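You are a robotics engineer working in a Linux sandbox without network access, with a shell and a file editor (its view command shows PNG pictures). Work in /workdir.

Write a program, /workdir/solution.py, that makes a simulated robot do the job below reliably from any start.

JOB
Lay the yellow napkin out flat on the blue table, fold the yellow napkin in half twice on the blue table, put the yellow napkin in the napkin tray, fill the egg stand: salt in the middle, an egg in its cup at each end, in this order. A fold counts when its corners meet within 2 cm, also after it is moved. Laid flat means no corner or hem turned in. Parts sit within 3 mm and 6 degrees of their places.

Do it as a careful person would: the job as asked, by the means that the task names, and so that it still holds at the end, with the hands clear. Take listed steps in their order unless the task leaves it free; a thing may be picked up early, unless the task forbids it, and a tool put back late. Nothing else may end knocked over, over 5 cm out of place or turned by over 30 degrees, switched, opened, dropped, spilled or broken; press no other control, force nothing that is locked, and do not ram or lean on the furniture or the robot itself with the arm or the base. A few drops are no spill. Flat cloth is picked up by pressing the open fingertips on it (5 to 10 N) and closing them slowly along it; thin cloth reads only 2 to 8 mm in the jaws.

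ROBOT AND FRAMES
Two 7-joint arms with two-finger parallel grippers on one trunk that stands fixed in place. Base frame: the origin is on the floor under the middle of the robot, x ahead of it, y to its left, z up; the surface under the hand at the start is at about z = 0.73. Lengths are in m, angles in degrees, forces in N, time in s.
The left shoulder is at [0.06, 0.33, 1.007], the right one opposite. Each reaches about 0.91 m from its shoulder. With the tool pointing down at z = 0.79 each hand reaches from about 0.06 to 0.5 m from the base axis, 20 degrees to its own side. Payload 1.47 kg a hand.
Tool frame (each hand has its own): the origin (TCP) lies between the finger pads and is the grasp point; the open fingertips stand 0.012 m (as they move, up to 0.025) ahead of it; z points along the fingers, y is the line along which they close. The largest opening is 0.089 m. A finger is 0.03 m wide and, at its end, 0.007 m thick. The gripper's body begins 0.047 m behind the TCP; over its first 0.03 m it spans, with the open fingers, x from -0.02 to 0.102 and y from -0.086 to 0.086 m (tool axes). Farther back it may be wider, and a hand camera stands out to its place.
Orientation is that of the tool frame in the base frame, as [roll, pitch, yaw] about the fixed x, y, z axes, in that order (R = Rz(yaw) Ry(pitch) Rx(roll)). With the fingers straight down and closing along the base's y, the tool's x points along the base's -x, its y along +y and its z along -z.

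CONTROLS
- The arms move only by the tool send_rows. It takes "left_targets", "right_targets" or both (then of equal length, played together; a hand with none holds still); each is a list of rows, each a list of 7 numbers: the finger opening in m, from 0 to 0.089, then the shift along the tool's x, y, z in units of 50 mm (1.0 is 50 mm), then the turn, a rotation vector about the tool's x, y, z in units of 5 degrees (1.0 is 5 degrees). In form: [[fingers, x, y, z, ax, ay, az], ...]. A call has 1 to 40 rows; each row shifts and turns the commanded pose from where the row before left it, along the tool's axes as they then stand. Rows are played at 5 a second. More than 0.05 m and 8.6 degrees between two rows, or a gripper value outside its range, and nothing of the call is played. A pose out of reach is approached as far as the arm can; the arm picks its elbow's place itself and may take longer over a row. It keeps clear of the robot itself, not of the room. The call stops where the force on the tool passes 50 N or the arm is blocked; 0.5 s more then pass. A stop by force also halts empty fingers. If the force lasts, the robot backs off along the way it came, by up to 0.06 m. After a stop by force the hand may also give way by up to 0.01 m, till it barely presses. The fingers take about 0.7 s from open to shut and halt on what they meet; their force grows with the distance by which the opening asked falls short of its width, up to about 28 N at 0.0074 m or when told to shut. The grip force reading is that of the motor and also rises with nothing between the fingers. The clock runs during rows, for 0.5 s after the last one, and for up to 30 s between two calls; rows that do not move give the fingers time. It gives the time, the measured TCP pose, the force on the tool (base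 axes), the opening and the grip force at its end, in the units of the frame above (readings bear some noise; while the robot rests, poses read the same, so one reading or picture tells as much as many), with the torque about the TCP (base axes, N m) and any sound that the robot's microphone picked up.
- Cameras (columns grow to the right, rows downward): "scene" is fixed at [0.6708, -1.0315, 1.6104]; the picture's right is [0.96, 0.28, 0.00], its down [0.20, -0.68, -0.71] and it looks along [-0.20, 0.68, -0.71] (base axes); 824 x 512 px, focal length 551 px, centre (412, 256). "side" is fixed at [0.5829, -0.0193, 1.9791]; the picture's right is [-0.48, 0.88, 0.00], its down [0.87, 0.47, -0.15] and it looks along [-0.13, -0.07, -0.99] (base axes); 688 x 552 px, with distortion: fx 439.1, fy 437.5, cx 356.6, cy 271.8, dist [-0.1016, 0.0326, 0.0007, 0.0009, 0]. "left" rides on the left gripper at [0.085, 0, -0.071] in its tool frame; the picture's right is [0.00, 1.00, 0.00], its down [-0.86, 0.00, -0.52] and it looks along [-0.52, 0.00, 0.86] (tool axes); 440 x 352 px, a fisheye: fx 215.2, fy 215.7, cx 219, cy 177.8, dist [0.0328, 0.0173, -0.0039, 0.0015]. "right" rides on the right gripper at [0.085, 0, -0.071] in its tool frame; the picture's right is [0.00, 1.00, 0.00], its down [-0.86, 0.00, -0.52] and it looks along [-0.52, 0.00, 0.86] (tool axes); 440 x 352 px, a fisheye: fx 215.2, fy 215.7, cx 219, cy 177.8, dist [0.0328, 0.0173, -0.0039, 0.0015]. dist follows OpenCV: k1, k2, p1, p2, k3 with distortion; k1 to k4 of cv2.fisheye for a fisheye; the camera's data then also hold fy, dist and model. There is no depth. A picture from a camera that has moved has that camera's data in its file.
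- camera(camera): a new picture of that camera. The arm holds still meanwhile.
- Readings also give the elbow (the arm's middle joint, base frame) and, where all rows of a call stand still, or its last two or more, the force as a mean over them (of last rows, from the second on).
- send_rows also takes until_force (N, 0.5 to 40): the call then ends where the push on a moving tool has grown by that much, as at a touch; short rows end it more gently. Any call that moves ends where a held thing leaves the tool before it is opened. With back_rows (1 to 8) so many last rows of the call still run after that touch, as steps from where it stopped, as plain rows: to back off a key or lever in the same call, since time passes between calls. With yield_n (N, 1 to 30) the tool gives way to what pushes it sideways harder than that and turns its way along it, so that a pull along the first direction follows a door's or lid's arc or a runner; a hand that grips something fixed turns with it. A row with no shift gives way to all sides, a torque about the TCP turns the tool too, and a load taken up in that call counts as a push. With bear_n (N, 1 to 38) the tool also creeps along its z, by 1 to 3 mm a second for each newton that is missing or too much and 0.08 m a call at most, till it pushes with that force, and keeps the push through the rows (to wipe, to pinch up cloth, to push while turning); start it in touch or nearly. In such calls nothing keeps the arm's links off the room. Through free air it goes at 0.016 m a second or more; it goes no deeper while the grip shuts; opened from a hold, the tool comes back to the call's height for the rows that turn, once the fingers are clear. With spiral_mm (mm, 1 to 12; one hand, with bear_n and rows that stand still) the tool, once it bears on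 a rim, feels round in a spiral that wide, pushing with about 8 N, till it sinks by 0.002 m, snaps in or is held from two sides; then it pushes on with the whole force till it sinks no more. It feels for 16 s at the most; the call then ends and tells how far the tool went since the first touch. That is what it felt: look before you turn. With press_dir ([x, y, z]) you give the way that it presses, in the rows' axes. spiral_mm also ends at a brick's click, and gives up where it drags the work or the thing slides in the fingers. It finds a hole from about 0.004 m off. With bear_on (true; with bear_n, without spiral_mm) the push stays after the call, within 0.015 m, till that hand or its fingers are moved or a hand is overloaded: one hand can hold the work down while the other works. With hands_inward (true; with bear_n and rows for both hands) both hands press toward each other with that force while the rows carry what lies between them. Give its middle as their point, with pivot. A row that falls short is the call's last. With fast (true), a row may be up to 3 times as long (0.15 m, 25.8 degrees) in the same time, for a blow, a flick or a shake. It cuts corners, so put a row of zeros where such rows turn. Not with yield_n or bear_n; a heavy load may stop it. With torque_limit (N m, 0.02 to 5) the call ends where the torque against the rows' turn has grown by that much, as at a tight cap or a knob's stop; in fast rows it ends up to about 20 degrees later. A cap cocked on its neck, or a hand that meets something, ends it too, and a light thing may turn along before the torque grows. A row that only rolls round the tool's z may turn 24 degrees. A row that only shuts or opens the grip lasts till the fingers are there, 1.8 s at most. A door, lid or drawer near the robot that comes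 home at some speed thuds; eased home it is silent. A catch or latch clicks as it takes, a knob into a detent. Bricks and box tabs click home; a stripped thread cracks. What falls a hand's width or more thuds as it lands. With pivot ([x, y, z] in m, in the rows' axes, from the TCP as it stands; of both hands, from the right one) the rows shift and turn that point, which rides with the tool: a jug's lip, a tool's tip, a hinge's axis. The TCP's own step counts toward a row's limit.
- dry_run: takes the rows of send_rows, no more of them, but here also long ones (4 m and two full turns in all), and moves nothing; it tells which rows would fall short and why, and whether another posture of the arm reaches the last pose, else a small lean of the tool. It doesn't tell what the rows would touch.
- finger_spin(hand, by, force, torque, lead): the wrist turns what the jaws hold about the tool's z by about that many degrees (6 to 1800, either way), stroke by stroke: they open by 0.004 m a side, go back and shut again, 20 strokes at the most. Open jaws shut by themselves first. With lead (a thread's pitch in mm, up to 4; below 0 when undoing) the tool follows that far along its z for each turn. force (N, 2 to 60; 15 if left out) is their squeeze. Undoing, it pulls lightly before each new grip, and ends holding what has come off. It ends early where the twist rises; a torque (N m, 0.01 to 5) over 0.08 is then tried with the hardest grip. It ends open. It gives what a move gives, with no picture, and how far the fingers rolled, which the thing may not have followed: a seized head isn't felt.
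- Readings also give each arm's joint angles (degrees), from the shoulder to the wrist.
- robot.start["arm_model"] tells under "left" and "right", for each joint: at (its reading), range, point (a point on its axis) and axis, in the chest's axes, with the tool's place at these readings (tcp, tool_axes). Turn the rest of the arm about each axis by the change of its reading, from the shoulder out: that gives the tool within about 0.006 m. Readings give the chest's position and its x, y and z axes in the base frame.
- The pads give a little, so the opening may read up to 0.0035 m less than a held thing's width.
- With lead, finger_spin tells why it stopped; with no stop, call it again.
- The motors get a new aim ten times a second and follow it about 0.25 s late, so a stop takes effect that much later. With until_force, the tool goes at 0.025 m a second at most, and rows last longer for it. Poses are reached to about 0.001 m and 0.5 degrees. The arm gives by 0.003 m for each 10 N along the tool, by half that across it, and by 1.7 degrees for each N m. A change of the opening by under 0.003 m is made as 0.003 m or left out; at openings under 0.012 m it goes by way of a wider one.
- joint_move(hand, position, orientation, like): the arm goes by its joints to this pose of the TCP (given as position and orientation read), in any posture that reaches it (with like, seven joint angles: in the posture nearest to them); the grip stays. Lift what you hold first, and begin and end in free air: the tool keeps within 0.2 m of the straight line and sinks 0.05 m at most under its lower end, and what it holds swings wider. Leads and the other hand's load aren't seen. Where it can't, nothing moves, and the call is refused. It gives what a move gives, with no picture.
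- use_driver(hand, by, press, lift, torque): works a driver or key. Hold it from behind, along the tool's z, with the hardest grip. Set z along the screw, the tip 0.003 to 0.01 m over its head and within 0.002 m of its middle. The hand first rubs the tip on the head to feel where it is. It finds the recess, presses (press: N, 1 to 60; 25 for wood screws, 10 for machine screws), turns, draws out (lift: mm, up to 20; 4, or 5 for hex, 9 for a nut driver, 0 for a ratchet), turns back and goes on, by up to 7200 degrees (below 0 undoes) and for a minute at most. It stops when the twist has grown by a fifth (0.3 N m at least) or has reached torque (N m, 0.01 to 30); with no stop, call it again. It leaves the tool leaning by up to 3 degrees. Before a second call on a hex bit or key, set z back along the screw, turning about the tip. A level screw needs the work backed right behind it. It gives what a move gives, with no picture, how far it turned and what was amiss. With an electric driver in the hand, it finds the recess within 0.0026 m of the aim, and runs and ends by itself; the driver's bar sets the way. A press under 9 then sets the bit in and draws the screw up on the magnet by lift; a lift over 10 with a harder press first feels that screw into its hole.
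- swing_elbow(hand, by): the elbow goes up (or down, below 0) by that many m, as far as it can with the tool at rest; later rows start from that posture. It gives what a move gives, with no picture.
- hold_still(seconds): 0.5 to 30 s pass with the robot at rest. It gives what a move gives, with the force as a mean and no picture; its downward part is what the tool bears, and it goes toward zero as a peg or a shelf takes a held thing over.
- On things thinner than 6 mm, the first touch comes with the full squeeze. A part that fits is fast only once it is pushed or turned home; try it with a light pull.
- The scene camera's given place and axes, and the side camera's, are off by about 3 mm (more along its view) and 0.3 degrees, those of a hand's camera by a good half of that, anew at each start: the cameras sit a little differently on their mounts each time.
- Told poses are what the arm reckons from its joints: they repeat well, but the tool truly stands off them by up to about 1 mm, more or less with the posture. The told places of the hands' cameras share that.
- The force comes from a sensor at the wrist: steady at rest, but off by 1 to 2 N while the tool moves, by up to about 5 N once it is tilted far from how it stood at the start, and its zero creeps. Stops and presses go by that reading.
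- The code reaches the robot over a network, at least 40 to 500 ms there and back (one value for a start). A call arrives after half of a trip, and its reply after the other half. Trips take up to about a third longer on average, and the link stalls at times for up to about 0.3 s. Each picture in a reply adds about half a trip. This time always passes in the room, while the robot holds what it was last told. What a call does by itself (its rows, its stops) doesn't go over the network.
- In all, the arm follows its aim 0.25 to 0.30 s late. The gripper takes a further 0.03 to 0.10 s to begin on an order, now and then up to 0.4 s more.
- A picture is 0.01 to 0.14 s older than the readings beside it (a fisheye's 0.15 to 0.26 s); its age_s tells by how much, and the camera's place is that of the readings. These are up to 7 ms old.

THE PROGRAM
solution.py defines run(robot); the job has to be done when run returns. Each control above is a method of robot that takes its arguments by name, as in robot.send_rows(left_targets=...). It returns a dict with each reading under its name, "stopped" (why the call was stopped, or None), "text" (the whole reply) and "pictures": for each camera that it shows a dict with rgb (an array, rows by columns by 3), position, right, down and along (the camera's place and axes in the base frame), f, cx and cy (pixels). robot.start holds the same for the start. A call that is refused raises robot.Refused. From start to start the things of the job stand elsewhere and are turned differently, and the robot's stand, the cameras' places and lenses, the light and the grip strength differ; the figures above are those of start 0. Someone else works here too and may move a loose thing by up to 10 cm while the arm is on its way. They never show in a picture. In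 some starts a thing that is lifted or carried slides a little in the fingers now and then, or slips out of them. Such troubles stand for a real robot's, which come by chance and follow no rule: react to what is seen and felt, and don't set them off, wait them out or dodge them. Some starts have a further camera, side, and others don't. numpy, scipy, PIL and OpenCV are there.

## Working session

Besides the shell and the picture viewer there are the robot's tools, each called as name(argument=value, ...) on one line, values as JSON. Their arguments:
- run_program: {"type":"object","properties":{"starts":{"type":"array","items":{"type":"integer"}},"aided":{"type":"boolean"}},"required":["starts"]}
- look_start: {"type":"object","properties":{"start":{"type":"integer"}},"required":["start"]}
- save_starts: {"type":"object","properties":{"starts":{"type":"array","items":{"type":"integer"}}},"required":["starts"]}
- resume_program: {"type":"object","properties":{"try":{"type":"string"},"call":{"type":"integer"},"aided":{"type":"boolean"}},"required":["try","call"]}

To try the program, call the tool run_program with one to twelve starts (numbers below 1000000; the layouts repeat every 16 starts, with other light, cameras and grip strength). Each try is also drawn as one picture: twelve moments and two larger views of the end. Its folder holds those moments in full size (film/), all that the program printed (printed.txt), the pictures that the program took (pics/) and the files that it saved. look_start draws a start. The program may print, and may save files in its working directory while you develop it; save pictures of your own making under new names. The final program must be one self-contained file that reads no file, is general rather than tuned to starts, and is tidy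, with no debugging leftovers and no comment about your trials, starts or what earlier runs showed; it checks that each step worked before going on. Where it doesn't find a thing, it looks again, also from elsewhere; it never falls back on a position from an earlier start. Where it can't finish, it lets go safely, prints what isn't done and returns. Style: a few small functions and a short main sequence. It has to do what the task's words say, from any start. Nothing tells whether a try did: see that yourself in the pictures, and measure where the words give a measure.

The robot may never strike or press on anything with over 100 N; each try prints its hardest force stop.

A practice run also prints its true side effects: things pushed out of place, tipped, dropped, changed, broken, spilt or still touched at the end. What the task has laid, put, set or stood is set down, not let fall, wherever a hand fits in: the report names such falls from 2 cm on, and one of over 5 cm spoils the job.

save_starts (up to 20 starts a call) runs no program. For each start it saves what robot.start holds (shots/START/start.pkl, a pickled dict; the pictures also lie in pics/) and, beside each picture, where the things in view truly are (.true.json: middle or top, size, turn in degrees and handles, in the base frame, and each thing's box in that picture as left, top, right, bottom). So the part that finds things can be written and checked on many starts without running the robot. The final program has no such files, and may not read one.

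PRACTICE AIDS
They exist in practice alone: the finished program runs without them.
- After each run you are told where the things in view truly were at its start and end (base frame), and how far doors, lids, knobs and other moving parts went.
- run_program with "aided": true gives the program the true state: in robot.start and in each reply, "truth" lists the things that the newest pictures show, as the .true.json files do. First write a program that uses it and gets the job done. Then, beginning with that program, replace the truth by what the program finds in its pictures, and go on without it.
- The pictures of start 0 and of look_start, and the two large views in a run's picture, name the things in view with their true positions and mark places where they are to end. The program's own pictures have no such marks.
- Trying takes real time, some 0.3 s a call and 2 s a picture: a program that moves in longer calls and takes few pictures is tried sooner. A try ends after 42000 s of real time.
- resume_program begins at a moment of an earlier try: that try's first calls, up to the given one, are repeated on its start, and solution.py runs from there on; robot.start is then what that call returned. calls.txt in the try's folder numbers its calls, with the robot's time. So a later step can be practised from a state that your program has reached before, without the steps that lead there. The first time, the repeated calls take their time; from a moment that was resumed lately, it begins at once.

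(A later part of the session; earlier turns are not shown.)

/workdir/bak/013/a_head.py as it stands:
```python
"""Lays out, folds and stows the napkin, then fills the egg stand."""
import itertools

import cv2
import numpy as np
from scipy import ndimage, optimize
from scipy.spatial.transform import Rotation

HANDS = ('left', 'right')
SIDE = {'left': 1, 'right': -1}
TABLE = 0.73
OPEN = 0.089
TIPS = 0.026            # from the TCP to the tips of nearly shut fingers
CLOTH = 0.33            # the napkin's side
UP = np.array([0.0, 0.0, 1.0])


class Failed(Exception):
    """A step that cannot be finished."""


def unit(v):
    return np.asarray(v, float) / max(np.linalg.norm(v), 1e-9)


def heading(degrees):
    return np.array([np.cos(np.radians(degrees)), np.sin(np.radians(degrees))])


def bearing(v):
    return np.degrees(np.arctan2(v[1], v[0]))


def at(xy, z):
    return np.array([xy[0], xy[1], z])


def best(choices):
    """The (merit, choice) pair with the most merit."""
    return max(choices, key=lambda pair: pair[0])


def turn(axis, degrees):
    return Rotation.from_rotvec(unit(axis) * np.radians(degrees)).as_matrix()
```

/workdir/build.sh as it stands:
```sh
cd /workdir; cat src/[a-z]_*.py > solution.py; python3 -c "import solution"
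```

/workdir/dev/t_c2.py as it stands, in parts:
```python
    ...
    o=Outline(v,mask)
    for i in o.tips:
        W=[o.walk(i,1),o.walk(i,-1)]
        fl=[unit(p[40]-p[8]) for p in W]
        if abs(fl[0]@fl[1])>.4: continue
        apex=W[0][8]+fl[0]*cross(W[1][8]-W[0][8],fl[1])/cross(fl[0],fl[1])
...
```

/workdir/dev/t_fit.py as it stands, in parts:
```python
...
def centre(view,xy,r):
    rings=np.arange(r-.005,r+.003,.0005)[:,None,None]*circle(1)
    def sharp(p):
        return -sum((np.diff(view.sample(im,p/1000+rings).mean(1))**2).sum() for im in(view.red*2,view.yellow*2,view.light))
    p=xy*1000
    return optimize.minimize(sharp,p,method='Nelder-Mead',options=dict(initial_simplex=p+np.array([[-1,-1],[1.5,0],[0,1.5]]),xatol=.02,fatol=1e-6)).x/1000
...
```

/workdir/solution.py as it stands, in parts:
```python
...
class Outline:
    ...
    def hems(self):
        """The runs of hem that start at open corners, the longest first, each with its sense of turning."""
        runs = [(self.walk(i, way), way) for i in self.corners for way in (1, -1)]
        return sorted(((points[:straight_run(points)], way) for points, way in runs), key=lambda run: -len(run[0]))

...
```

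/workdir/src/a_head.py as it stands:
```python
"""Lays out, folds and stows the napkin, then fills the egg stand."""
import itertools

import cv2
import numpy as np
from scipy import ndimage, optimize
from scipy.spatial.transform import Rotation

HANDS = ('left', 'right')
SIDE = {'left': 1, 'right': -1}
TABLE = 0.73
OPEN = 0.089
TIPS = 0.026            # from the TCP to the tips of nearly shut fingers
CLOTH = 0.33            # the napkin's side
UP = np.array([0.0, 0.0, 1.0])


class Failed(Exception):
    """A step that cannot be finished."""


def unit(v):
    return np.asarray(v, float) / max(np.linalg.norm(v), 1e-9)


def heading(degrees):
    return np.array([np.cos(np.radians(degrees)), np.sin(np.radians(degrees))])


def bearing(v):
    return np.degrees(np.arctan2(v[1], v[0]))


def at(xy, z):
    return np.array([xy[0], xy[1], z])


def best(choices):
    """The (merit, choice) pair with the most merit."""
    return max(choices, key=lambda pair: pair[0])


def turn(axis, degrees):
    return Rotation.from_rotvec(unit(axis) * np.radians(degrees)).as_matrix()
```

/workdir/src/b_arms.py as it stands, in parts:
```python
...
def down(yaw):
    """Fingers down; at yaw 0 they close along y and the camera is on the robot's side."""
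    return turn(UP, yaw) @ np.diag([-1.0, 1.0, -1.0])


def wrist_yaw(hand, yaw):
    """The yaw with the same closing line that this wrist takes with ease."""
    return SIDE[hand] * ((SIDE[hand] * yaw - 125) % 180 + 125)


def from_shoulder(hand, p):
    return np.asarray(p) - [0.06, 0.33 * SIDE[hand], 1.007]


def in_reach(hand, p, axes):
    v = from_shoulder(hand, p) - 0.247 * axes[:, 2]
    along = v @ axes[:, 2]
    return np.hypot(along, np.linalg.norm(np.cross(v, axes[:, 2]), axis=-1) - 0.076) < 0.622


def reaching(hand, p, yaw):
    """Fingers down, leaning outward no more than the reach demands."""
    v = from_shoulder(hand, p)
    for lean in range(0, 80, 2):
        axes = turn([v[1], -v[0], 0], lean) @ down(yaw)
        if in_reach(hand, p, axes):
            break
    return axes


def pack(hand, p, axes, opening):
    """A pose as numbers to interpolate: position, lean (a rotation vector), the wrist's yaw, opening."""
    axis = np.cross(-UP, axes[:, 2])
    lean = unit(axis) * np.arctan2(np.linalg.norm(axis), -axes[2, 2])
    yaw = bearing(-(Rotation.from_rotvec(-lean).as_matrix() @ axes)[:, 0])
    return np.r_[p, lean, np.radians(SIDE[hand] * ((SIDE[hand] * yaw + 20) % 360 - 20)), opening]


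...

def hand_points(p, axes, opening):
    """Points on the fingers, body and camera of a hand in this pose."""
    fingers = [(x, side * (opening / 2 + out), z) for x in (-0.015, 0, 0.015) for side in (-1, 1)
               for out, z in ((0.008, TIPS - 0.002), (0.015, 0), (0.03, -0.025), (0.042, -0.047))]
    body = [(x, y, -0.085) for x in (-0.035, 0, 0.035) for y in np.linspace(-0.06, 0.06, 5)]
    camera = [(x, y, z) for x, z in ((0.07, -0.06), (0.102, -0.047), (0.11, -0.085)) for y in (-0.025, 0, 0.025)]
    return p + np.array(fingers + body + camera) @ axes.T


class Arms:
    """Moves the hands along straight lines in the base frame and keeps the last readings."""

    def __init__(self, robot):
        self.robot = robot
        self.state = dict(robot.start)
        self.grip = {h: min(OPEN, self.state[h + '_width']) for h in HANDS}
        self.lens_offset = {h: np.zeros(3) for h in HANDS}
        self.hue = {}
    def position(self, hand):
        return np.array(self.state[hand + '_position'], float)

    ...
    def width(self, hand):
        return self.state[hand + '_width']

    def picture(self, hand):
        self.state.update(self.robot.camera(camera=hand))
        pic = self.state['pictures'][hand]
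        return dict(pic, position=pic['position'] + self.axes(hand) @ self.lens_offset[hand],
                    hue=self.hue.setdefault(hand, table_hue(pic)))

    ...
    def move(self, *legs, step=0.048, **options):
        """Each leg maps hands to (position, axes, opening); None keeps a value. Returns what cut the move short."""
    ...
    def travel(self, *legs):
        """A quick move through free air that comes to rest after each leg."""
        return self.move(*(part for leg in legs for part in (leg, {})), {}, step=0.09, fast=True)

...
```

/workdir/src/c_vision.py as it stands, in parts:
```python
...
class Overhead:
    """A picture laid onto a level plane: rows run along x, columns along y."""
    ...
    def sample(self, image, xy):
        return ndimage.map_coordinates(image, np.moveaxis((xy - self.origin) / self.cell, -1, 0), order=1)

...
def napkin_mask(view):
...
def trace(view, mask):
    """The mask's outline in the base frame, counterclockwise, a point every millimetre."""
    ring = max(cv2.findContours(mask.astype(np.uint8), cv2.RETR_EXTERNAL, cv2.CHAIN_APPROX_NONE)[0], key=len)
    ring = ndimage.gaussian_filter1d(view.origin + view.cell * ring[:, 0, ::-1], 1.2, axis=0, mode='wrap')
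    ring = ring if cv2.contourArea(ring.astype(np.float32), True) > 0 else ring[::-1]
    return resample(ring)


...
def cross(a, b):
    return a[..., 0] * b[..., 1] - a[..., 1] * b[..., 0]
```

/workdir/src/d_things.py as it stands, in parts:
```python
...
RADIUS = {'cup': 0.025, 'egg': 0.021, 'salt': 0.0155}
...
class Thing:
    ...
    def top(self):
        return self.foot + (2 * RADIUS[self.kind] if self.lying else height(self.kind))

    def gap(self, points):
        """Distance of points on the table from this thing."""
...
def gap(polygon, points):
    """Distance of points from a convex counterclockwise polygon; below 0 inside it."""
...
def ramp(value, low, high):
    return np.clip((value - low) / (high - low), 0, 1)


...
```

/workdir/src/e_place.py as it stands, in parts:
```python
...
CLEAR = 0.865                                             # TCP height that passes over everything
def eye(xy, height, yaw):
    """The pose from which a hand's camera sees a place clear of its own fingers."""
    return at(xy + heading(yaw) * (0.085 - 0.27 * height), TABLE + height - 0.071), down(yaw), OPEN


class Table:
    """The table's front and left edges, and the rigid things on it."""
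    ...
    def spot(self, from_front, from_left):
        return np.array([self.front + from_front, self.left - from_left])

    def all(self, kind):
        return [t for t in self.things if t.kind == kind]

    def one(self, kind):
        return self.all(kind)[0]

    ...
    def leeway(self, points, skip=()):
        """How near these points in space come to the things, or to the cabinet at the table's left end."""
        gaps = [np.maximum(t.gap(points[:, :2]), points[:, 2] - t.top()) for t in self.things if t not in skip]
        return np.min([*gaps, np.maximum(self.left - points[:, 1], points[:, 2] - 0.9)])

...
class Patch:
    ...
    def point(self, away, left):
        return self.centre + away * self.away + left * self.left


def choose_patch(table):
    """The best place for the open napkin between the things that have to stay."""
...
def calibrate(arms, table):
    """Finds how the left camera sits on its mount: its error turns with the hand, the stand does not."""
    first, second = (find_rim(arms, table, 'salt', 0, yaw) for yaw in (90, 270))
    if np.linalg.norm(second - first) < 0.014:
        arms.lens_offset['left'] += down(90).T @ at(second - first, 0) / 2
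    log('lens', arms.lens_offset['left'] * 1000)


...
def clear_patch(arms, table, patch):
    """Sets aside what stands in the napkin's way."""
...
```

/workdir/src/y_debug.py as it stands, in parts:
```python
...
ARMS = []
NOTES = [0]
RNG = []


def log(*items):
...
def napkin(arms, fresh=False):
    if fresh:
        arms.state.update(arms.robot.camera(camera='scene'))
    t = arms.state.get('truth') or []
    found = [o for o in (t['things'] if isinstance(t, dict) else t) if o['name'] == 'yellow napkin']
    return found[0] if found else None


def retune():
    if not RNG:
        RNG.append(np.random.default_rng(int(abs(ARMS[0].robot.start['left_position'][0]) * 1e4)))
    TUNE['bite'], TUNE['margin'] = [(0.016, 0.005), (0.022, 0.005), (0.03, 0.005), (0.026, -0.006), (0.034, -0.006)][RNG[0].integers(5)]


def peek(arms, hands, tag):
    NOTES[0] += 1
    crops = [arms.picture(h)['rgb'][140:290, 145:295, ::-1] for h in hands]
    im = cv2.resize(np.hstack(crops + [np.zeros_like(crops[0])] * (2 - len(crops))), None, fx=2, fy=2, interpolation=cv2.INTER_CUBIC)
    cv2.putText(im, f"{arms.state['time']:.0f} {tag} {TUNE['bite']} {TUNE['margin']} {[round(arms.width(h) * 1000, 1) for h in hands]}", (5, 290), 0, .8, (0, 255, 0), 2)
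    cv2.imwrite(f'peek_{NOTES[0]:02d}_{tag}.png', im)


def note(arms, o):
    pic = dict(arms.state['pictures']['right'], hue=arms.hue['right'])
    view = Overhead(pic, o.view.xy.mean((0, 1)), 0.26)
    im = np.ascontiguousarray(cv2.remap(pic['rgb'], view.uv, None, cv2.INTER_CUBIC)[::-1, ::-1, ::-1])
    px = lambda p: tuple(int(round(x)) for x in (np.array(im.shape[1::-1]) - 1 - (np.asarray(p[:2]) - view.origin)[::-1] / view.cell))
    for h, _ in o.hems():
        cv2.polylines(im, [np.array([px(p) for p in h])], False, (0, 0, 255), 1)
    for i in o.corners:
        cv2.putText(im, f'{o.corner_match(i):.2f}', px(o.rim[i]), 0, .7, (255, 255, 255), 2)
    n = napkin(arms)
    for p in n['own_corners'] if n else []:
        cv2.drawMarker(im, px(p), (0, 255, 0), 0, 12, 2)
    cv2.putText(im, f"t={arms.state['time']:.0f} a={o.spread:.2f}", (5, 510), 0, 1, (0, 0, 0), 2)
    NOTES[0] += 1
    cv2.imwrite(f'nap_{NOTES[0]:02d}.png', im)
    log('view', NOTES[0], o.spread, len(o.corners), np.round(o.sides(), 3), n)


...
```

View /workdir/v/m.jpg

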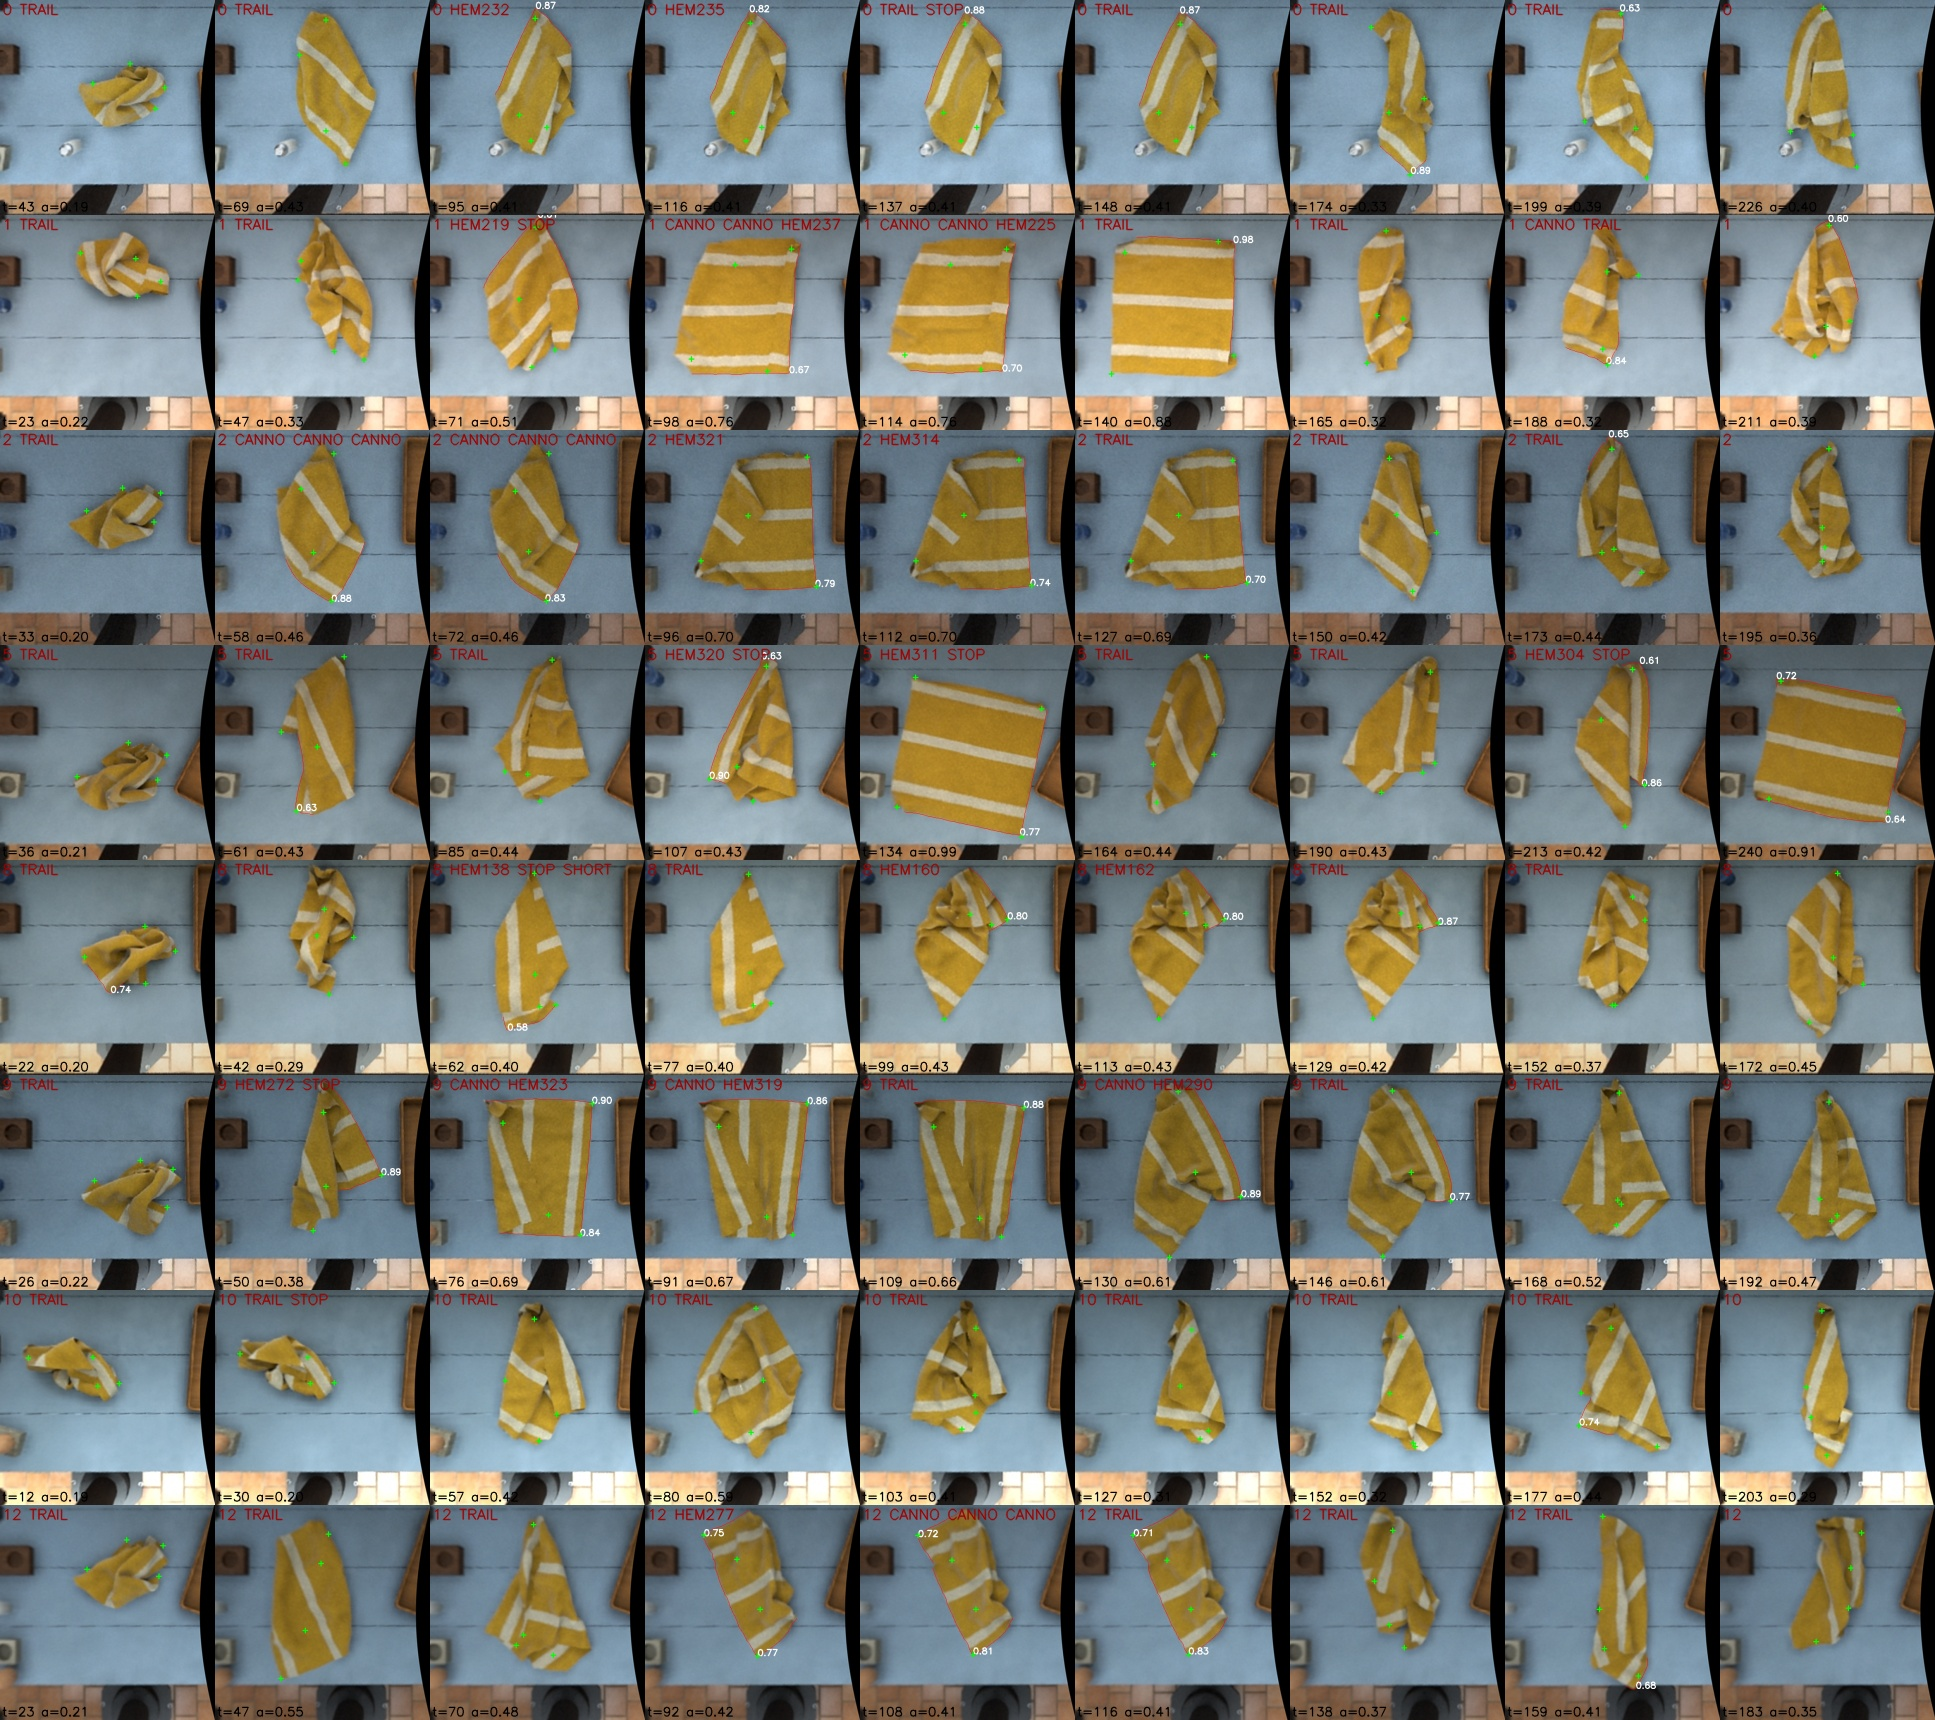

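```bash
cd /workdir && python3 - <<'E'
s=open('src/b_arms.py').read()
a=s.index("def wrist_yaw"); b=s.index("def from_shoulder")
s=s[:a]+s[b:]
s=s.replace('''def in_reach(hand, p, axes):
    v = from_shoulder(hand, p) - 0.247 * axes[:, 2]
    along = v @ axes[:, 2]
    return np.hypot(along, np.linalg.norm(np.cross(v, axes[:, 2]), axis=-1) - 0.076) < 0.622
''','''def in_reach(hand, p, axes):
    pointing = axes[..., 2]
    v = from_shoulder(hand, p) - 0.247 * pointing
    return np.hypot((v * pointing).sum(-1), np.linalg.norm(np.cross(v, pointing), axis=-1) - 0.076) < 0.622
''')
s=s.replace('''    for lean in range(0, 80, 2):
        axes = turn([v[1], -v[0], 0], lean) @ down(yaw)
        if in_reach(hand, p, axes):
            break
    return axes
''','''    choices = Rotation.from_rotvec(np.outer(np.radians(range(0, 80, 2)), unit([v[1], -v[0], 0]))).as_matrix() @ down(yaw)
    return choices[np.argmax(np.r_[in_reach(hand, p, choices)[:-1], True])]
''')
a=s.index("def hand_points"); b=s.index("class Arms")
s=s[:a]+'''def hand_points(p, axes, opening):
    """Points on the fingers, body and camera of a hand in this pose."""
    fingers = [(x, side * (opening / 2 + out), z) for x in (-0.015, 0, 0.015) for side in (-1, 1)
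               for out, z in ((0.007, TIPS), (0.015, 0), (0.03, -0.025), (0.042, -0.047))]
    body = [(x, y, -0.085) for x in (-0.035, 0, 0.035) for y in np.linspace(-0.06, 0.06, 5)]
    camera = [(x, y, z) for x, z in ((0.07, -0.06), (0.102, -0.047), (0.11, -0.085)) for y in (-0.025, 0, 0.025)]
    return p + np.array(fingers + body + camera) @ axes.T


'''+s[b:]
open('src/b_arms.py','w').write(s)
s=open('src/e_place.py').read()
s=s.replace('''        gaps = [np.maximum(t.gap(points[:, :2]), points[:, 2] - t.top()) for t in self.things if t not in skip]
''','''        beside = lambda t: np.abs(t.gap(points[:, :2]) + 0.003) - 0.003 if t.kind == 'tray' else t.gap(points[:, :2])
        gaps = [np.maximum(beside(t), points[:, 2] - t.top()) for t in self.things if t not in skip]
''')
open('src/e_place.py','w').write(s)
s=open('src/a_head.py').read()
s=s.replace("import itertools\n","import collections\nimport itertools\n")
open('src/a_head.py','w').write(s)
E
cat > src/f_napkin.py <<'E'


# ---------------------------------------------------------------- reading the napkin

STRIPE = 0.025
STRIPE_MARGINS = (0.017, 0.042)         # between the outer stripes and their hems
INSET = 0.015                           # from a corner to the middle of the fingers

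# A place to pinch: its index on the rim, how surely it is a corner of the cloth, and how far it stands out.
Site = collections.namedtuple('Site', 'index xy inward corner tip')


def normal(v):
    return np.array([-v[1], v[0]])


def meeting(p, u, q, v):
    """Where the line through p along u meets the line through q along v."""
    return p + u * cross(q - p, v) / cross(u, v)


class Outline:
    """The napkin as seen from above: its rim, counterclockwise, and its white stripes."""

    def __init__(self, view, mask):
        self.view, self.rim = view, trace(view, mask)
        self.middle = view.xy[mask].mean(0)
        self.spread = cv2.contourArea(self.rim.astype(np.float32)) / CLOTH ** 2
        self.white = (view.yellow < 0.66 * np.percentile(view.yellow[mask], 70)).astype(np.float32)
        back, ahead = self.rim - np.roll(self.rim, 14, 0), np.roll(self.rim, -14, 0) - self.rim
        self.bend = np.degrees(np.arctan2(cross(back, ahead), (back * ahead).sum(1)))
        self.tips = np.flatnonzero((self.bend == ndimage.maximum_filter1d(self.bend, 25, mode='wrap')) & (self.bend > 33))

    def walk(self, i, way):
        return self.rim[(i + way * np.arange(400)) % len(self.rim)]

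    def stripe_beside(self, points, inward):
        """How well a stripe runs along these points at one of the margins that it keeps from a hem."""
        near = np.linspace(0.002, 0.006, 3)
        margins = np.add.outer(STRIPE_MARGINS, (-0.002, 0, 0.002)).reshape(-1, 1, 1, 1)
        inner, outer = (self.view.sample(self.white, points + (margins + offsets[:, None, None]) * inward).mean((1, 2))
                        for offsets in (np.r_[near, STRIPE - near], np.r_[-near, STRIPE + near]))
        return (inner - outer).max()

    def corner(self, i):
        """How surely a tip is a corner of the cloth: square, with a stripe along one of its hems."""
        ahead, back = self.walk(i, 1), self.walk(i, -1)
        flanks = unit(ahead[40] - ahead[8]), unit(back[40] - back[8])
        if abs(flanks[0] @ flanks[1]) > 0.32:
            return 0.0
        apex = meeting(ahead[8], flanks[0], back[8], flanks[1])
        match = max(self.stripe_beside(apex + np.outer(np.arange(0.008, 0.06, 0.003), a), b) for a, b in (flanks, flanks[::-1]))
        return ramp(match, 0.45, 0.7) * ramp(np.linalg.norm(apex - self.rim[i]), 0.016, 0.007)

    def hem(self, i, j):
        """How surely the rim from i to j is one hem: straight, with the stripes beside it or square to it."""
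        count, chord = (j - i) % len(self.rim), self.rim[j] - self.rim[i]
        straight = ramp(np.linalg.norm(chord) * 1000 / max(count, 1), 0.88, 0.96)
        if not straight or not 80 < count < 370:
            return 0.0
        points, inward = self.walk(i, 1)[6:count - 6:4], normal(unit(chord))
        band = self.view.sample(self.white, points + np.arange(0.005, 0.05, 0.004)[:, None, None] * inward)
        square = band.mean(0).var() / (band.var() + 0.02)
        return straight * max(0.15, ramp(self.stripe_beside(points, inward), 0.25, 0.6), 0.8 * ramp(square, 0.4, 0.7))

    def sites(self):
        sites, step = [], round(INSET * 1000)
        for i in self.tips:
            ahead, back, corner, tip = self.walk(i, 1), self.walk(i, -1), self.corner(i), ramp(self.bend[i], 30, 100)
            sites += [Site(i, flank[step], way * normal(unit(flank[42] - flank[6])), corner, 0.6 * tip) for way, flank in ((1, ahead), (-1, back))]
            if self.bend[i] > 55:
                sites.append(Site(i, ahead[0], unit(ahead[25] + back[25] - 2 * ahead[0]), corner, tip))
        for i in range(0, len(self.rim), 18):
            if np.abs(np.roll(self.bend, 16 - i)[:33]).max() < 33:
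                sites.append(Site(i, self.rim[i], normal(unit(self.walk(i, 1)[14] - self.walk(i, -1)[14])), 0.0, 0.0))
        return sites

    def worth(self, a, b):
        """How much holding these two sites promises to open the napkin, and whether they end one whole hem."""
        a, b = (a, b) if (b.index - a.index) % len(self.rim) < len(self.rim) / 2 else (b, a)
        chord, hem = self.rim[b.index] - self.rim[a.index], self.hem(a.index, b.index)
        length, across = np.linalg.norm(chord), ramp(min(s.inward @ normal(unit(chord)) for s in (a, b)), 0.5, 0.9)
        whole = hem * ramp(length, CLOTH - 0.03, CLOTH - 0.012) * (length < CLOTH + 0.015) * ramp(min(a.tip, b.tip), 0.2, 0.4)
        doubled = hem * min(a.corner, b.corner) * (length < CLOTH - 0.03)
        ends = sum(0.8 * s.corner + 0.3 * s.tip for s in (a, b)) * (1 - 0.7 * doubled)
        return ends + min(length, 0.33) / 0.3 + (1.5 * hem + 2 * whole) * (0.7 + 0.3 * across), whole > 0.3

    def quadrangle(self):
        """The corners of the four lines that fit the rim best, counterclockwise."""
        rough = cv2.boxPoints(cv2.minAreaRect(self.rim.astype(np.float32)))
        rough = rough[::1 if cross(rough[1] - rough[0], rough[2] - rough[1]) > 0 else -1]
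        lines = []
        for a, b in zip(rough, np.roll(rough, -1, 0)):
            share = (self.rim - a) @ (b - a) / ((b - a) @ (b - a))
            side = self.rim[(np.abs(share - 0.5) < 0.36) & (cross(unit(b - a), self.rim - self.middle) < 0)]
            lines.append(cv2.fitLine(side.astype(np.float32), cv2.DIST_L1, 0, 1e-4, 1e-3).reshape(2, 2))
        return np.array([meeting(p, u, q, v) for (u, p), (v, q) in zip(np.roll(lines, 1, 0), lines)], float)

    def facing(self, way):
        """The corners, counterclockwise, beginning with the side that faces this way."""
        corners = self.quadrangle()
        sides = np.roll(corners, -1, 0) - corners
        return np.roll(corners, -np.argmax([cross(way, unit(side)) for side in sides]), 0)

    def sides(self):
        corners = self.quadrangle()
        return np.linalg.norm(np.roll(corners, -1, 0) - corners, axis=1)

    def blunt(self):
        return np.array([np.linalg.norm(self.rim - corner, axis=1).min() for corner in self.quadrangle()])

    def is_flat(self):
        return self.spread > 0.94 and self.sides().min() > CLOTH - 0.018 and self.blunt().max() < 0.008


def aside(hand, xy):
    return at((0.38, xy[1] + SIDE[hand] * 0.3), 1.06), down(270 * SIDE[hand]), OPEN


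def view_napkin(arms, table, xy):
    """Looks from above, and again from elsewhere while the napkin is not wholly in view."""
    others = [table.spot(0.2, 0.5), table.spot(0.2, 0.25), table.spot(0.2, 0.75)]
    for attempt in range(5):
        xy = np.clip(xy, table.spot(0.1, 0.8), table.spot(0.26, 0.25))
        arms.travel({'right': eye(xy, 0.42, -270), 'left': aside('left', (0, min(xy[1], table.left - 0.4)))})
        view = Overhead(arms.picture('right'), xy, 0.32)
        mask = napkin_mask(view) & (view.xy[..., 0] > table.front - 0.03)
        if mask.sum() < 3000:
            xy = others[attempt % 3]
            continue
        outline = Outline(view, mask)
        note(arms, outline)
        if np.abs(outline.rim[:, 1] - xy[1]).max() < 0.22 or np.abs(outline.middle[1] - xy[1]) < 0.03:
            return outline
        xy = outline.middle
    raise Failed('the napkin is not in view')
E
cat > src/g_cloth.py <<'E'


# ---------------------------------------------------------------- handling cloth

HELD = 0.0011           # the jaws read more than this with cloth between them
MARGIN = 0.008          # from the cloth's edge to the finger that starts outside it
TUNE = dict(bite=0.032, sweep=0.045, skim=0.004)
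LEANS = Rotation.from_euler('YX', sorted(itertools.product(range(-45, 26, 5), (0, -4, 4, -8, 8)),
                                         key=lambda lean: abs(lean[0]) + 4 * abs(lean[1]))[::1], degrees=True).as_matrix()


def tips_at(xy, height, axes, opening):
    """The pose that puts the fingertips over this place, with the hand's lowest point so high above the table."""
    p = at(xy, 0) - TIPS * axes[:, 2]
    return p + UP * (TABLE + height - hand_points(p, axes, opening)[:, 2].min()), axes, opening


class Grip:
    """A pinch across the cloth's edge: one finger starts just outside it, the other stands a bite inside."""

    def __init__(self, hand, site, yaw, bite):
        self.hand, self.site, self.yaw, self.bite = hand, site, yaw, bite
        self.xy = site.xy + site.inward * bite
        choices = down(yaw) @ LEANS
        reached = in_reach(hand, at(site.xy + site.inward * bite / 2, TABLE + 0.005) - TIPS * choices[..., 2], choices)
        self.axes, self.reached = choices[reached.argmax()], reached.any()

    def pose(self, height, opening):
        """The hand with its inner finger at the bite; of leaning fingers, the low corners count."""
        low_corner = self.axes[:2, 0] * np.clip(-0.03 * self.axes[2, 0], -0.01, 0.01)
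        return tips_at(self.xy - self.site.inward * opening / 2 - low_corner, height, self.axes, opening)

    def open(self, height):
        return self.pose(height, self.bite + MARGIN)

    def cost(self, table):
        room = table.leeway(hand_points(*self.open(0)))
        if not self.reached or room < 0.002 or self.site.xy[0] < table.front + 0.002:
            return np.inf
        return 4 * abs(self.axes[2, 1]) + 0.6 * abs(self.axes[2, 0]) + 30 * max(0, 0.008 - room)


def grips_at(table, hand, site, bite):
    """The ways in which this hand can pinch at a site, each with its cost."""
    yaws = SIDE[hand] * ((SIDE[hand] * (bearing(site.inward) + 90) + 5) % 180 - 5 + np.array([0, 180]))
    grips = [Grip(hand, site, yaw, bite) for yaw in yaws if abs(yaw) < 328]
    return [(cost, grip) for cost, grip in ((grip.cost(table), grip) for grip in grips) if cost < np.inf]


class Bar:
    """One or two grips that move as a whole; facing along its yaw, the left hand is on the left."""

    def __init__(self, grips, yaw=None):
        self.grips, self.hands = grips, [g.hand for g in grips]
        self.middle, self.span = np.mean([g.xy for g in grips], 0), np.linalg.norm(grips[0].xy - grips[-1].xy)
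        self.yaw = (bearing(grips[0].xy - grips[1].xy) + 90) % 360 - 180 if yaw is None else yaw

    def pose(self, middle, height, yaw, opening=0.0, floor=TABLE):
        poses = {}
        for g in self.grips:
            xy = middle + SIDE[g.hand] * heading(yaw + 90) * self.span / 2
            axes = reaching(g.hand, at(xy, floor + height + TIPS), g.yaw + yaw - self.yaw)
            poses[g.hand] = tips_at(xy, floor - TABLE + height, axes, opening)
        return poses

    def can_turn(self, yaw):
        return all(-8 < SIDE[g.hand] * (g.yaw + yaw - self.yaw) < 328 for g in self.grips)

    def can(self, arms, *legs):
        """Whether the hands keep apart, and reach the cloth and then these poses."""
        above, on = ({g.hand: g.open(height) for g in self.grips} for height in (0.12, 0))
        apart = lambda leg: spatial.distance.cdist(*(hand_points(*pose) for pose in leg.values())).min() > 0.025
        return (len(self.grips) == 1 or all(map(apart, (on, *legs)))) and arms.can(above, on, above, *legs)


def holding(arms, hands):
    return [h for h in hands if arms.width(h) > HELD]


def let_go(arms, hands):
    arms.move({'rows': 2, **{h: (None, None, 0.035) for h in hands}}, {'step': 0.02, **{h: (arms.position(h) + UP * 0.04,) for h in hands}},
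              {h: (at(arms.position(h), max(CLEAR, arms.position(h)[2] + 0.04)),) for h in hands})


def pinch(arms, grips):
    """Gathers the cloth against the inner fingers and lifts it a little. Gives the grips that failed, and then lets go."""
    hands, each = [g.hand for g in grips], lambda pose: {g.hand: pose(g) for g in grips}
    if arms.travel(each(lambda g: g.open(0.12))) or arms.move(each(lambda g: g.open(0.02)), {**each(lambda g: g.open(0.002)), 'step': 0.009}):
        let_go(arms, hands)
        return grips
    arms.move({'rows': 3}, {'rows': 4, **each(lambda g: g.pose(0.002, 0.0))}, bear_n=6)
    widths = [arms.width(h) for h in hands]
    arms.move(each(lambda g: (g.pose(0.025, 0.0)[0] + at(0.012 * g.site.inward, 0),)), step=0.012)
    log('pinch', TUNE, [(g.hand[0], np.round(g.xy, 3).tolist(), round(g.yaw), np.round(g.axes[2, :2], 2).tolist()) for g in grips], widths, [arms.width(h) for h in hands])
    peek(arms, hands, 'lift')
    failed = [g for g in grips if g.hand not in holding(arms, hands)]
    if failed:
        arms.move(each(lambda g: g.pose(0.004, 0.0)), step=0.015)
        sweep(arms, {g.hand: -g.site.inward for g in grips})
    return failed


def sweep(arms, ways):
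    """Opens the fingers and strokes each hand along its way, so that the edge that it held falls flat."""
    low = {h: hand_points(arms.position(h), arms.axes(h), 0.0)[:, 2].min() for h in ways}
    def pose(hand, shift, height):
        xy = (arms.position(hand) + TIPS * arms.axes(hand)[:, 2])[:2] + ways[hand] * shift
        yaw = np.degrees(pack(hand, UP, arms.axes(hand), 0)[6])
        axes = arms.axes(hand) if in_reach(hand, at(xy, low[hand] + TIPS), arms.axes(hand)) else reaching(hand, at(xy, low[hand] + TIPS), yaw)
        return tips_at(xy, low[hand] - TABLE + height, axes, 0.03)
    rise = TUNE['skim'] - 0.004
    legs = [{h: pose(h, shift, height) for h in ways} for shift, height in ((0.013 * (TUNE['sweep'] > 0), rise), (TUNE['sweep'], rise), (TUNE['sweep'], 0.04))]
    arms.move({**legs[0], 'rows': 2}, {'rows': 1})
    peek(arms, list(ways), 'open')
    arms.move({**legs[1], 'step': 0.01}, {**legs[2], 'step': 0.02}, {h: (at(legs[2][h][0], CLEAR),) for h in ways})


def laying(bar, end, yaw, hang, way, floor=TABLE):
    """The poses that bring a napkin that hangs so far onto the floor, moving along this way to the end."""
    path = (hang + 0.05, hang + 0.01), (hang - 0.03, hang - 0.04), (0.04, 0.03), (0, 0.004)
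    return [bar.pose(end - back * way, height, yaw, floor=floor) for back, height in path]


def lift(arms, bar, over, goal, yaw, hang):
    """Raises the napkin over this place and takes it, turning, to the goal."""
    stages = (0.7 * bar.middle + 0.3 * over, 0.4, 0), (0.3 * bar.middle + 0.4 * over + 0.3 * goal, 0.8, 0.25), ((over + goal) / 2, 1, 0.6), (goal, 1, 1)
    return arms.move(*(bar.pose(xy, share * hang, bar.yaw + part * (yaw - bar.yaw)) for xy, share, part in stages), step=0.04)


def stretch(arms, bar, middle, height, yaw):
    """Draws the hands apart till the cloth between them is taut."""
    bar.span = max(bar.span, min(bar.span + 0.2, CLOTH - 0.012))
    arms.move(bar.pose(middle, height, yaw), step=0.005, until_force=2)
    tips = [arms.position(h) + TIPS * arms.axes(h)[:, 2] for h in HANDS]
    bar.span = np.linalg.norm(tips[0] - tips[1]) - 0.005
    log('stretched', bar.span, arms.state['left_force'], arms.state['right_force'], [arms.width(h) for h in HANDS], napkin(arms, True))


def lay(arms, legs, way):
    arms.move(*legs[:-1], {**legs[-1], 'step': 0.015}, {'rows': 1}, step=0.035)
    peek(arms, list(legs[0]), 'laid')
    sweep(arms, {hand: way for hand in legs[0]})


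def landing(patch, bar, whole):
    """How far the napkin hangs from this bar, and where the bar has to end for it to lie in the patch."""
    hang = np.hypot(CLOTH, 0 if whole else CLOTH - 2 * INSET - bar.span) - bar.grips[0].bite
    side = sum(SIDE[g.hand] * g.site.corner for g in bar.grips) * max(0, 0.12 - bar.span / 2) * (bar.span > 0)
    return hang, patch.point(min(hang - CLOTH / 2, 0.77 - patch.centre[0]), side)


def choose_bar(arms, table, patch, outline, avoid, chance):
    """The grips that promise to open the napkin most, and whether they hold a whole hem."""
    sites = outline.sites()
    bite = TUNE['bite'] if outline.spread > 0.35 else 0.04
    luck = [chance() - 1.5 * sum(np.linalg.norm(s.xy - xy) < 0.02 for xy in avoid) for s in sites]
    options = {h: [grips_at(table, h, site, bite) for site in sites] for h in HANDS}
    choices = []
    for i, j in itertools.combinations(range(len(sites)), 2):
        if 0.1 < np.linalg.norm(sites[i].xy - sites[j].xy) < 0.35:
            worth, whole = outline.worth(sites[i], sites[j])
            for left, right in ((i, j), (j, i)):
                for (cost, a), (more, b) in itertools.product(options['left'][left], options['right'][right]):
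                    bar = Bar([a, b])
                    if abs(bar.yaw) < 115 and bar.can_turn(patch.yaw):
                        choices.append((worth + luck[i] + luck[j] - cost - more - abs(bar.yaw) / 200, bar, whole))
    for hand, (i, site) in itertools.product(HANDS, enumerate(sites)):
        choices += [(0.8 * site.corner + 0.3 * site.tip + luck[i] - cost - 0.5, Bar([grip], patch.yaw), False) for cost, grip in options[hand][i]]
    for merit, bar, whole in sorted(choices, key=lambda choice: -choice[0]):
        hang, end = landing(patch, bar, whole)
        if bar.can(arms, *laying(bar, end, patch.yaw, hang, patch.away)[::3]):
            log('BAR', merit, 'whole' if whole else '', round(bar.yaw), bar.span, [round(float(g.site.corner), 2) for g in bar.grips],
                'flip', [round(float(g.site.inward @ heading(bar.yaw)), 1) for g in bar.grips])
            mark(outline, bar)
            return bar, whole
    raise Failed('there is no room to take hold of the napkin')


def make_room(arms, patch, bar):
    """Takes a hand that is not part of the bar out of the way."""
    for hand in set(HANDS) - set(bar.hands):
        arms.travel({hand: (at(arms.position(hand), max(arms.position(hand)[2] + 0.03, CLEAR)), None, OPEN)}, {hand: aside(hand, patch.centre)})


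def spread(arms, table, patch, outline, avoid, chance):
    """Lifts the napkin, draws it taut and lays it down moving away from the robot. Gives the places where a pinch failed."""
    bar, whole = choose_bar(arms, table, patch, outline, avoid, chance)
    make_room(arms, patch, bar)
    failed = pinch(arms, bar.grips)
    if failed:
        return [g.site.xy for g in failed]
    hang, end = landing(patch, bar, whole)
    start = end - (hang + 0.05) * patch.away
    bar.span *= 0.98
    lift(arms, bar, outline.middle, start, patch.yaw, hang + 0.01)
    if len(holding(arms, bar.hands)) == 2:
        stretch(arms, bar, start, hang + 0.01, patch.yaw)
    held = [g for g in bar.grips if g.hand in holding(arms, bar.hands)]
    if not held:
        let_go(arms, bar.hands)
        return []
    if len(held) < len(bar.grips):
        log('LOST ONE')
        bar, whole = Bar(held, bar.yaw), False
        make_room(arms, patch, bar)
    hang, end = landing(patch, bar, whole)
    lay(arms, laying(bar, end, patch.yaw, hang, patch.away), patch.away)
    return []


def side_bars(table, a, b):
    """The bars that take a side by both its ends, the easiest first."""
    along = unit(b - a)
    sites = [Site(0, xy, normal(along), 1.0, 1.0) for xy in (a + INSET * along, b - INSET * along)]
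    pairs = [pair for left, right in (sites, sites[::-1])
             for pair in itertools.product(grips_at(table, 'left', left, TUNE['bite']), grips_at(table, 'right', right, TUNE['bite']))]
    bars = [(cost + more - 0.0005 * (abs(left.yaw) + abs(right.yaw)), Bar([left, right])) for (cost, left), (more, right) in pairs]
    return [bar for _, bar in sorted(bars, key=lambda pair: pair[0]) if abs(bar.yaw) < 80]


def fold(arms, table, patch, outline):
    """Lays the napkin's near side onto its far side."""
    a, b, c, d = outline.facing(-patch.away)
    yaw, depth = bearing(d - c) - 90, np.linalg.norm(c + d - a - b) / 2
    for bar in side_bars(table, a, b):
        end = (c + d) / 2 - bar.grips[0].bite * heading(yaw)
        legs = [bar.pose(bar.middle + share * (end - bar.middle), height, bar.yaw + share * (yaw - bar.yaw))
                for share, height in ((0.25, 0.2 * depth), (0.5, 0.33 * depth), (0.75, 0.22 * depth), (0.93, 0.025), (1, 0.006))]
        if bar.can(arms, legs[-1]):
            mark(outline, bar)
            if pinch(arms, bar.grips):
                return False
            lay(arms, legs, heading(yaw))
            return True
    raise Failed('there is no room to fold the napkin')


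def turn_round(arms, table, patch, outline):
    """Lifts the folded napkin by its crease and lays it down with a short side toward the robot."""
    a, b, c, d = outline.facing(-patch.away)
    for bar, side in itertools.product(side_bars(table, a, b), (1, -1)):
        yaw, hang = patch.yaw + 90 * side, CLOTH / 2 - bar.grips[0].bite
        way = -heading(yaw)
        end = patch.centre + way * (hang - CLOTH / 4)
        legs = laying(bar, end, yaw, hang, way)
        if bar.can_turn(yaw) and bar.can(arms, legs[0], legs[-1]):
            mark(outline, bar)
            if pinch(arms, bar.grips):
                return False
            lift(arms, bar, outline.middle, end - (hang + 0.05) * way, yaw, hang + 0.025)
            lay(arms, legs, way)
            return True
    raise Failed('there is no room to turn the napkin')


def stow(arms, table, patch, outline):
    """Lifts the folded napkin by the middle of its crease and lays it in the tray."""
    tray, (a, b, c, d) = table.one('tray'), outline.facing(-patch.away)
    site = Site(0, (a + b) / 2, normal(unit(b - a)), 0.0, 0.0)
    yaw, hang = (tray.yaw + 45) % 90 - 45, CLOTH / 2 - TUNE['bite']
    way = -heading(yaw)
    end = tray.xy + way * (hang - CLOTH / 4)
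    for _, grip in sorted(grips_at(table, 'right', site, TUNE['bite']), key=lambda pair: pair[0]):
        bar = Bar([grip], bearing(site.inward))
        path = (hang + 0.01, hang + 0.04), (hang, hang + 0.005), (hang - 0.04, hang - 0.035), (0.03, 0.03), (0, 0.008)
        legs = [bar.pose(end - back * way, height, yaw, floor=TABLE + 0.006) for back, height in path]
        if bar.can_turn(yaw) and table.leeway(hand_points(*legs[-1]['right'])) > 0.004 and bar.can(arms, legs[0], legs[-1]):
            mark(outline, bar)
            make_room(arms, patch, bar)
            if pinch(arms, [grip]):
                return False
            arms.move(bar.pose(0.7 * bar.middle + 0.3 * outline.middle, 0.08, bar.yaw), bar.pose(outline.middle, hang + 0.06, bar.yaw),
                      legs[0], {'rows': 2}, step=0.03)
            TUNE['sweep'] = min(TUNE['sweep'], 0.025)
            lay(arms, legs, way)
            return True
    raise Failed('there is no room to lay the napkin in the tray')
E
sed -i 's/from scipy import ndimage, optimize/from scipy import ndimage, optimize, spatial/' src/a_head.py
python3 - <<'E'
s=open('/workdir/src/y_debug.py').read()
a=s.index("def retune"); b=s.index("def peek")
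s=s[:a]+'''def retune():
    if not RNG:
        RNG.append(np.random.default_rng(int(abs(ARMS[0].robot.start['left_position'][0]) * 1e4)))
    TUNE['bite'] = [0.024, 0.032][RNG[0].integers(2)]
    TUNE['sweep'], TUNE['skim'] = [(0, 0.004), (0.05, 0.003), (0.05, 0.003), (0.05, 0.012)][RNG[0].integers(4)]


def mark(o, bar):
    name, im, px = LAST
    for g in bar.grips:
        cv2.arrowedLine(im, px(g.site.xy - g.site.inward * MARGIN), px(g.xy), (0, 0, 255) if g.hand == 'right' else (255, 0, 0), 3, tipLength=.3)
    cv2.putText(im, f"b{TUNE['bite'] * 1000:.0f} s{TUNE['sweep'] * 1000:.0f} k{TUNE['skim'] * 1000:.0f}", (5, 478), 0, 1, (0, 0, 0), 2)
    cv2.imwrite(name, im)


'''+s[b:]
s=s.replace("RNG = []\n","RNG = []\nLAST = []\n")
s=s.replace("{TUNE['bite']} {TUNE['margin']}","{TUNE['bite']} {TUNE['sweep']} {TUNE['skim']}")
a=s.index("    for h, _ in o.hems():"); b=s.index("    n = napkin(arms)\n")
s=s[:a]+'''    for i in o.tips:
        if o.corner(i) > 0:
            cv2.putText(im, f'{o.corner(i):.1f}', px(o.rim[i]), 0, .7, (255, 255, 255), 2)
'''+s[b:]
s=s.replace('''    log('view', NOTES[0], o.spread, len(o.corners), np.round(o.sides(), 3), n)''','''    LAST[:] = f'nap_{NOTES[0]:02d}.png', im, px
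    log('view', NOTES[0], o.spread, np.round(o.sides(), 3), np.round(o.blunt() * 1000), n)''')
open('/workdir/src/y_debug.py','w').write(s)
E
cat > src/z_main.py <<'E'


def run(robot):
    arms = Arms(robot)
    ARMS.append(arms)
    try:
        table = Table(arms)
        patch = choose_patch(table)
        if any(t.kind in RADIUS and t.foot == TABLE and gap(patch.corners, t.xy) < 0.06 for t in table.things):
            calibrate(arms, table)
            clear_patch(arms, table, patch)
        avoid, rng = [], np.random.default_rng(0)
        for attempt in range(9):
            outline = view_napkin(arms, table, patch.centre)
            if outline.is_flat() or attempt > 4 and outline.spread > 0.93:
                break
            if attempt == 8:
                return
            retune()
            failed = spread(arms, table, patch, outline, avoid, lambda: rng.uniform(0, 0.2))
            avoid = avoid + failed if failed else []
        for step in (fold, turn_round, fold, stow):
            for attempt in range(2):
                retune()
                if step is fold and TUNE['sweep'] == 0:
                    retune()
                log(step.__name__.upper())
                done = step(arms, table, patch, outline)
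                outline = view_napkin(arms, table, table.one('tray').xy if done and step is stow else patch.centre)
                if done:
                    break
    except Exception:
        import traceback
        log(*traceback.format_exc().split('\n')[-6:])
E
sh build.sh
```

```text
(no output)
```

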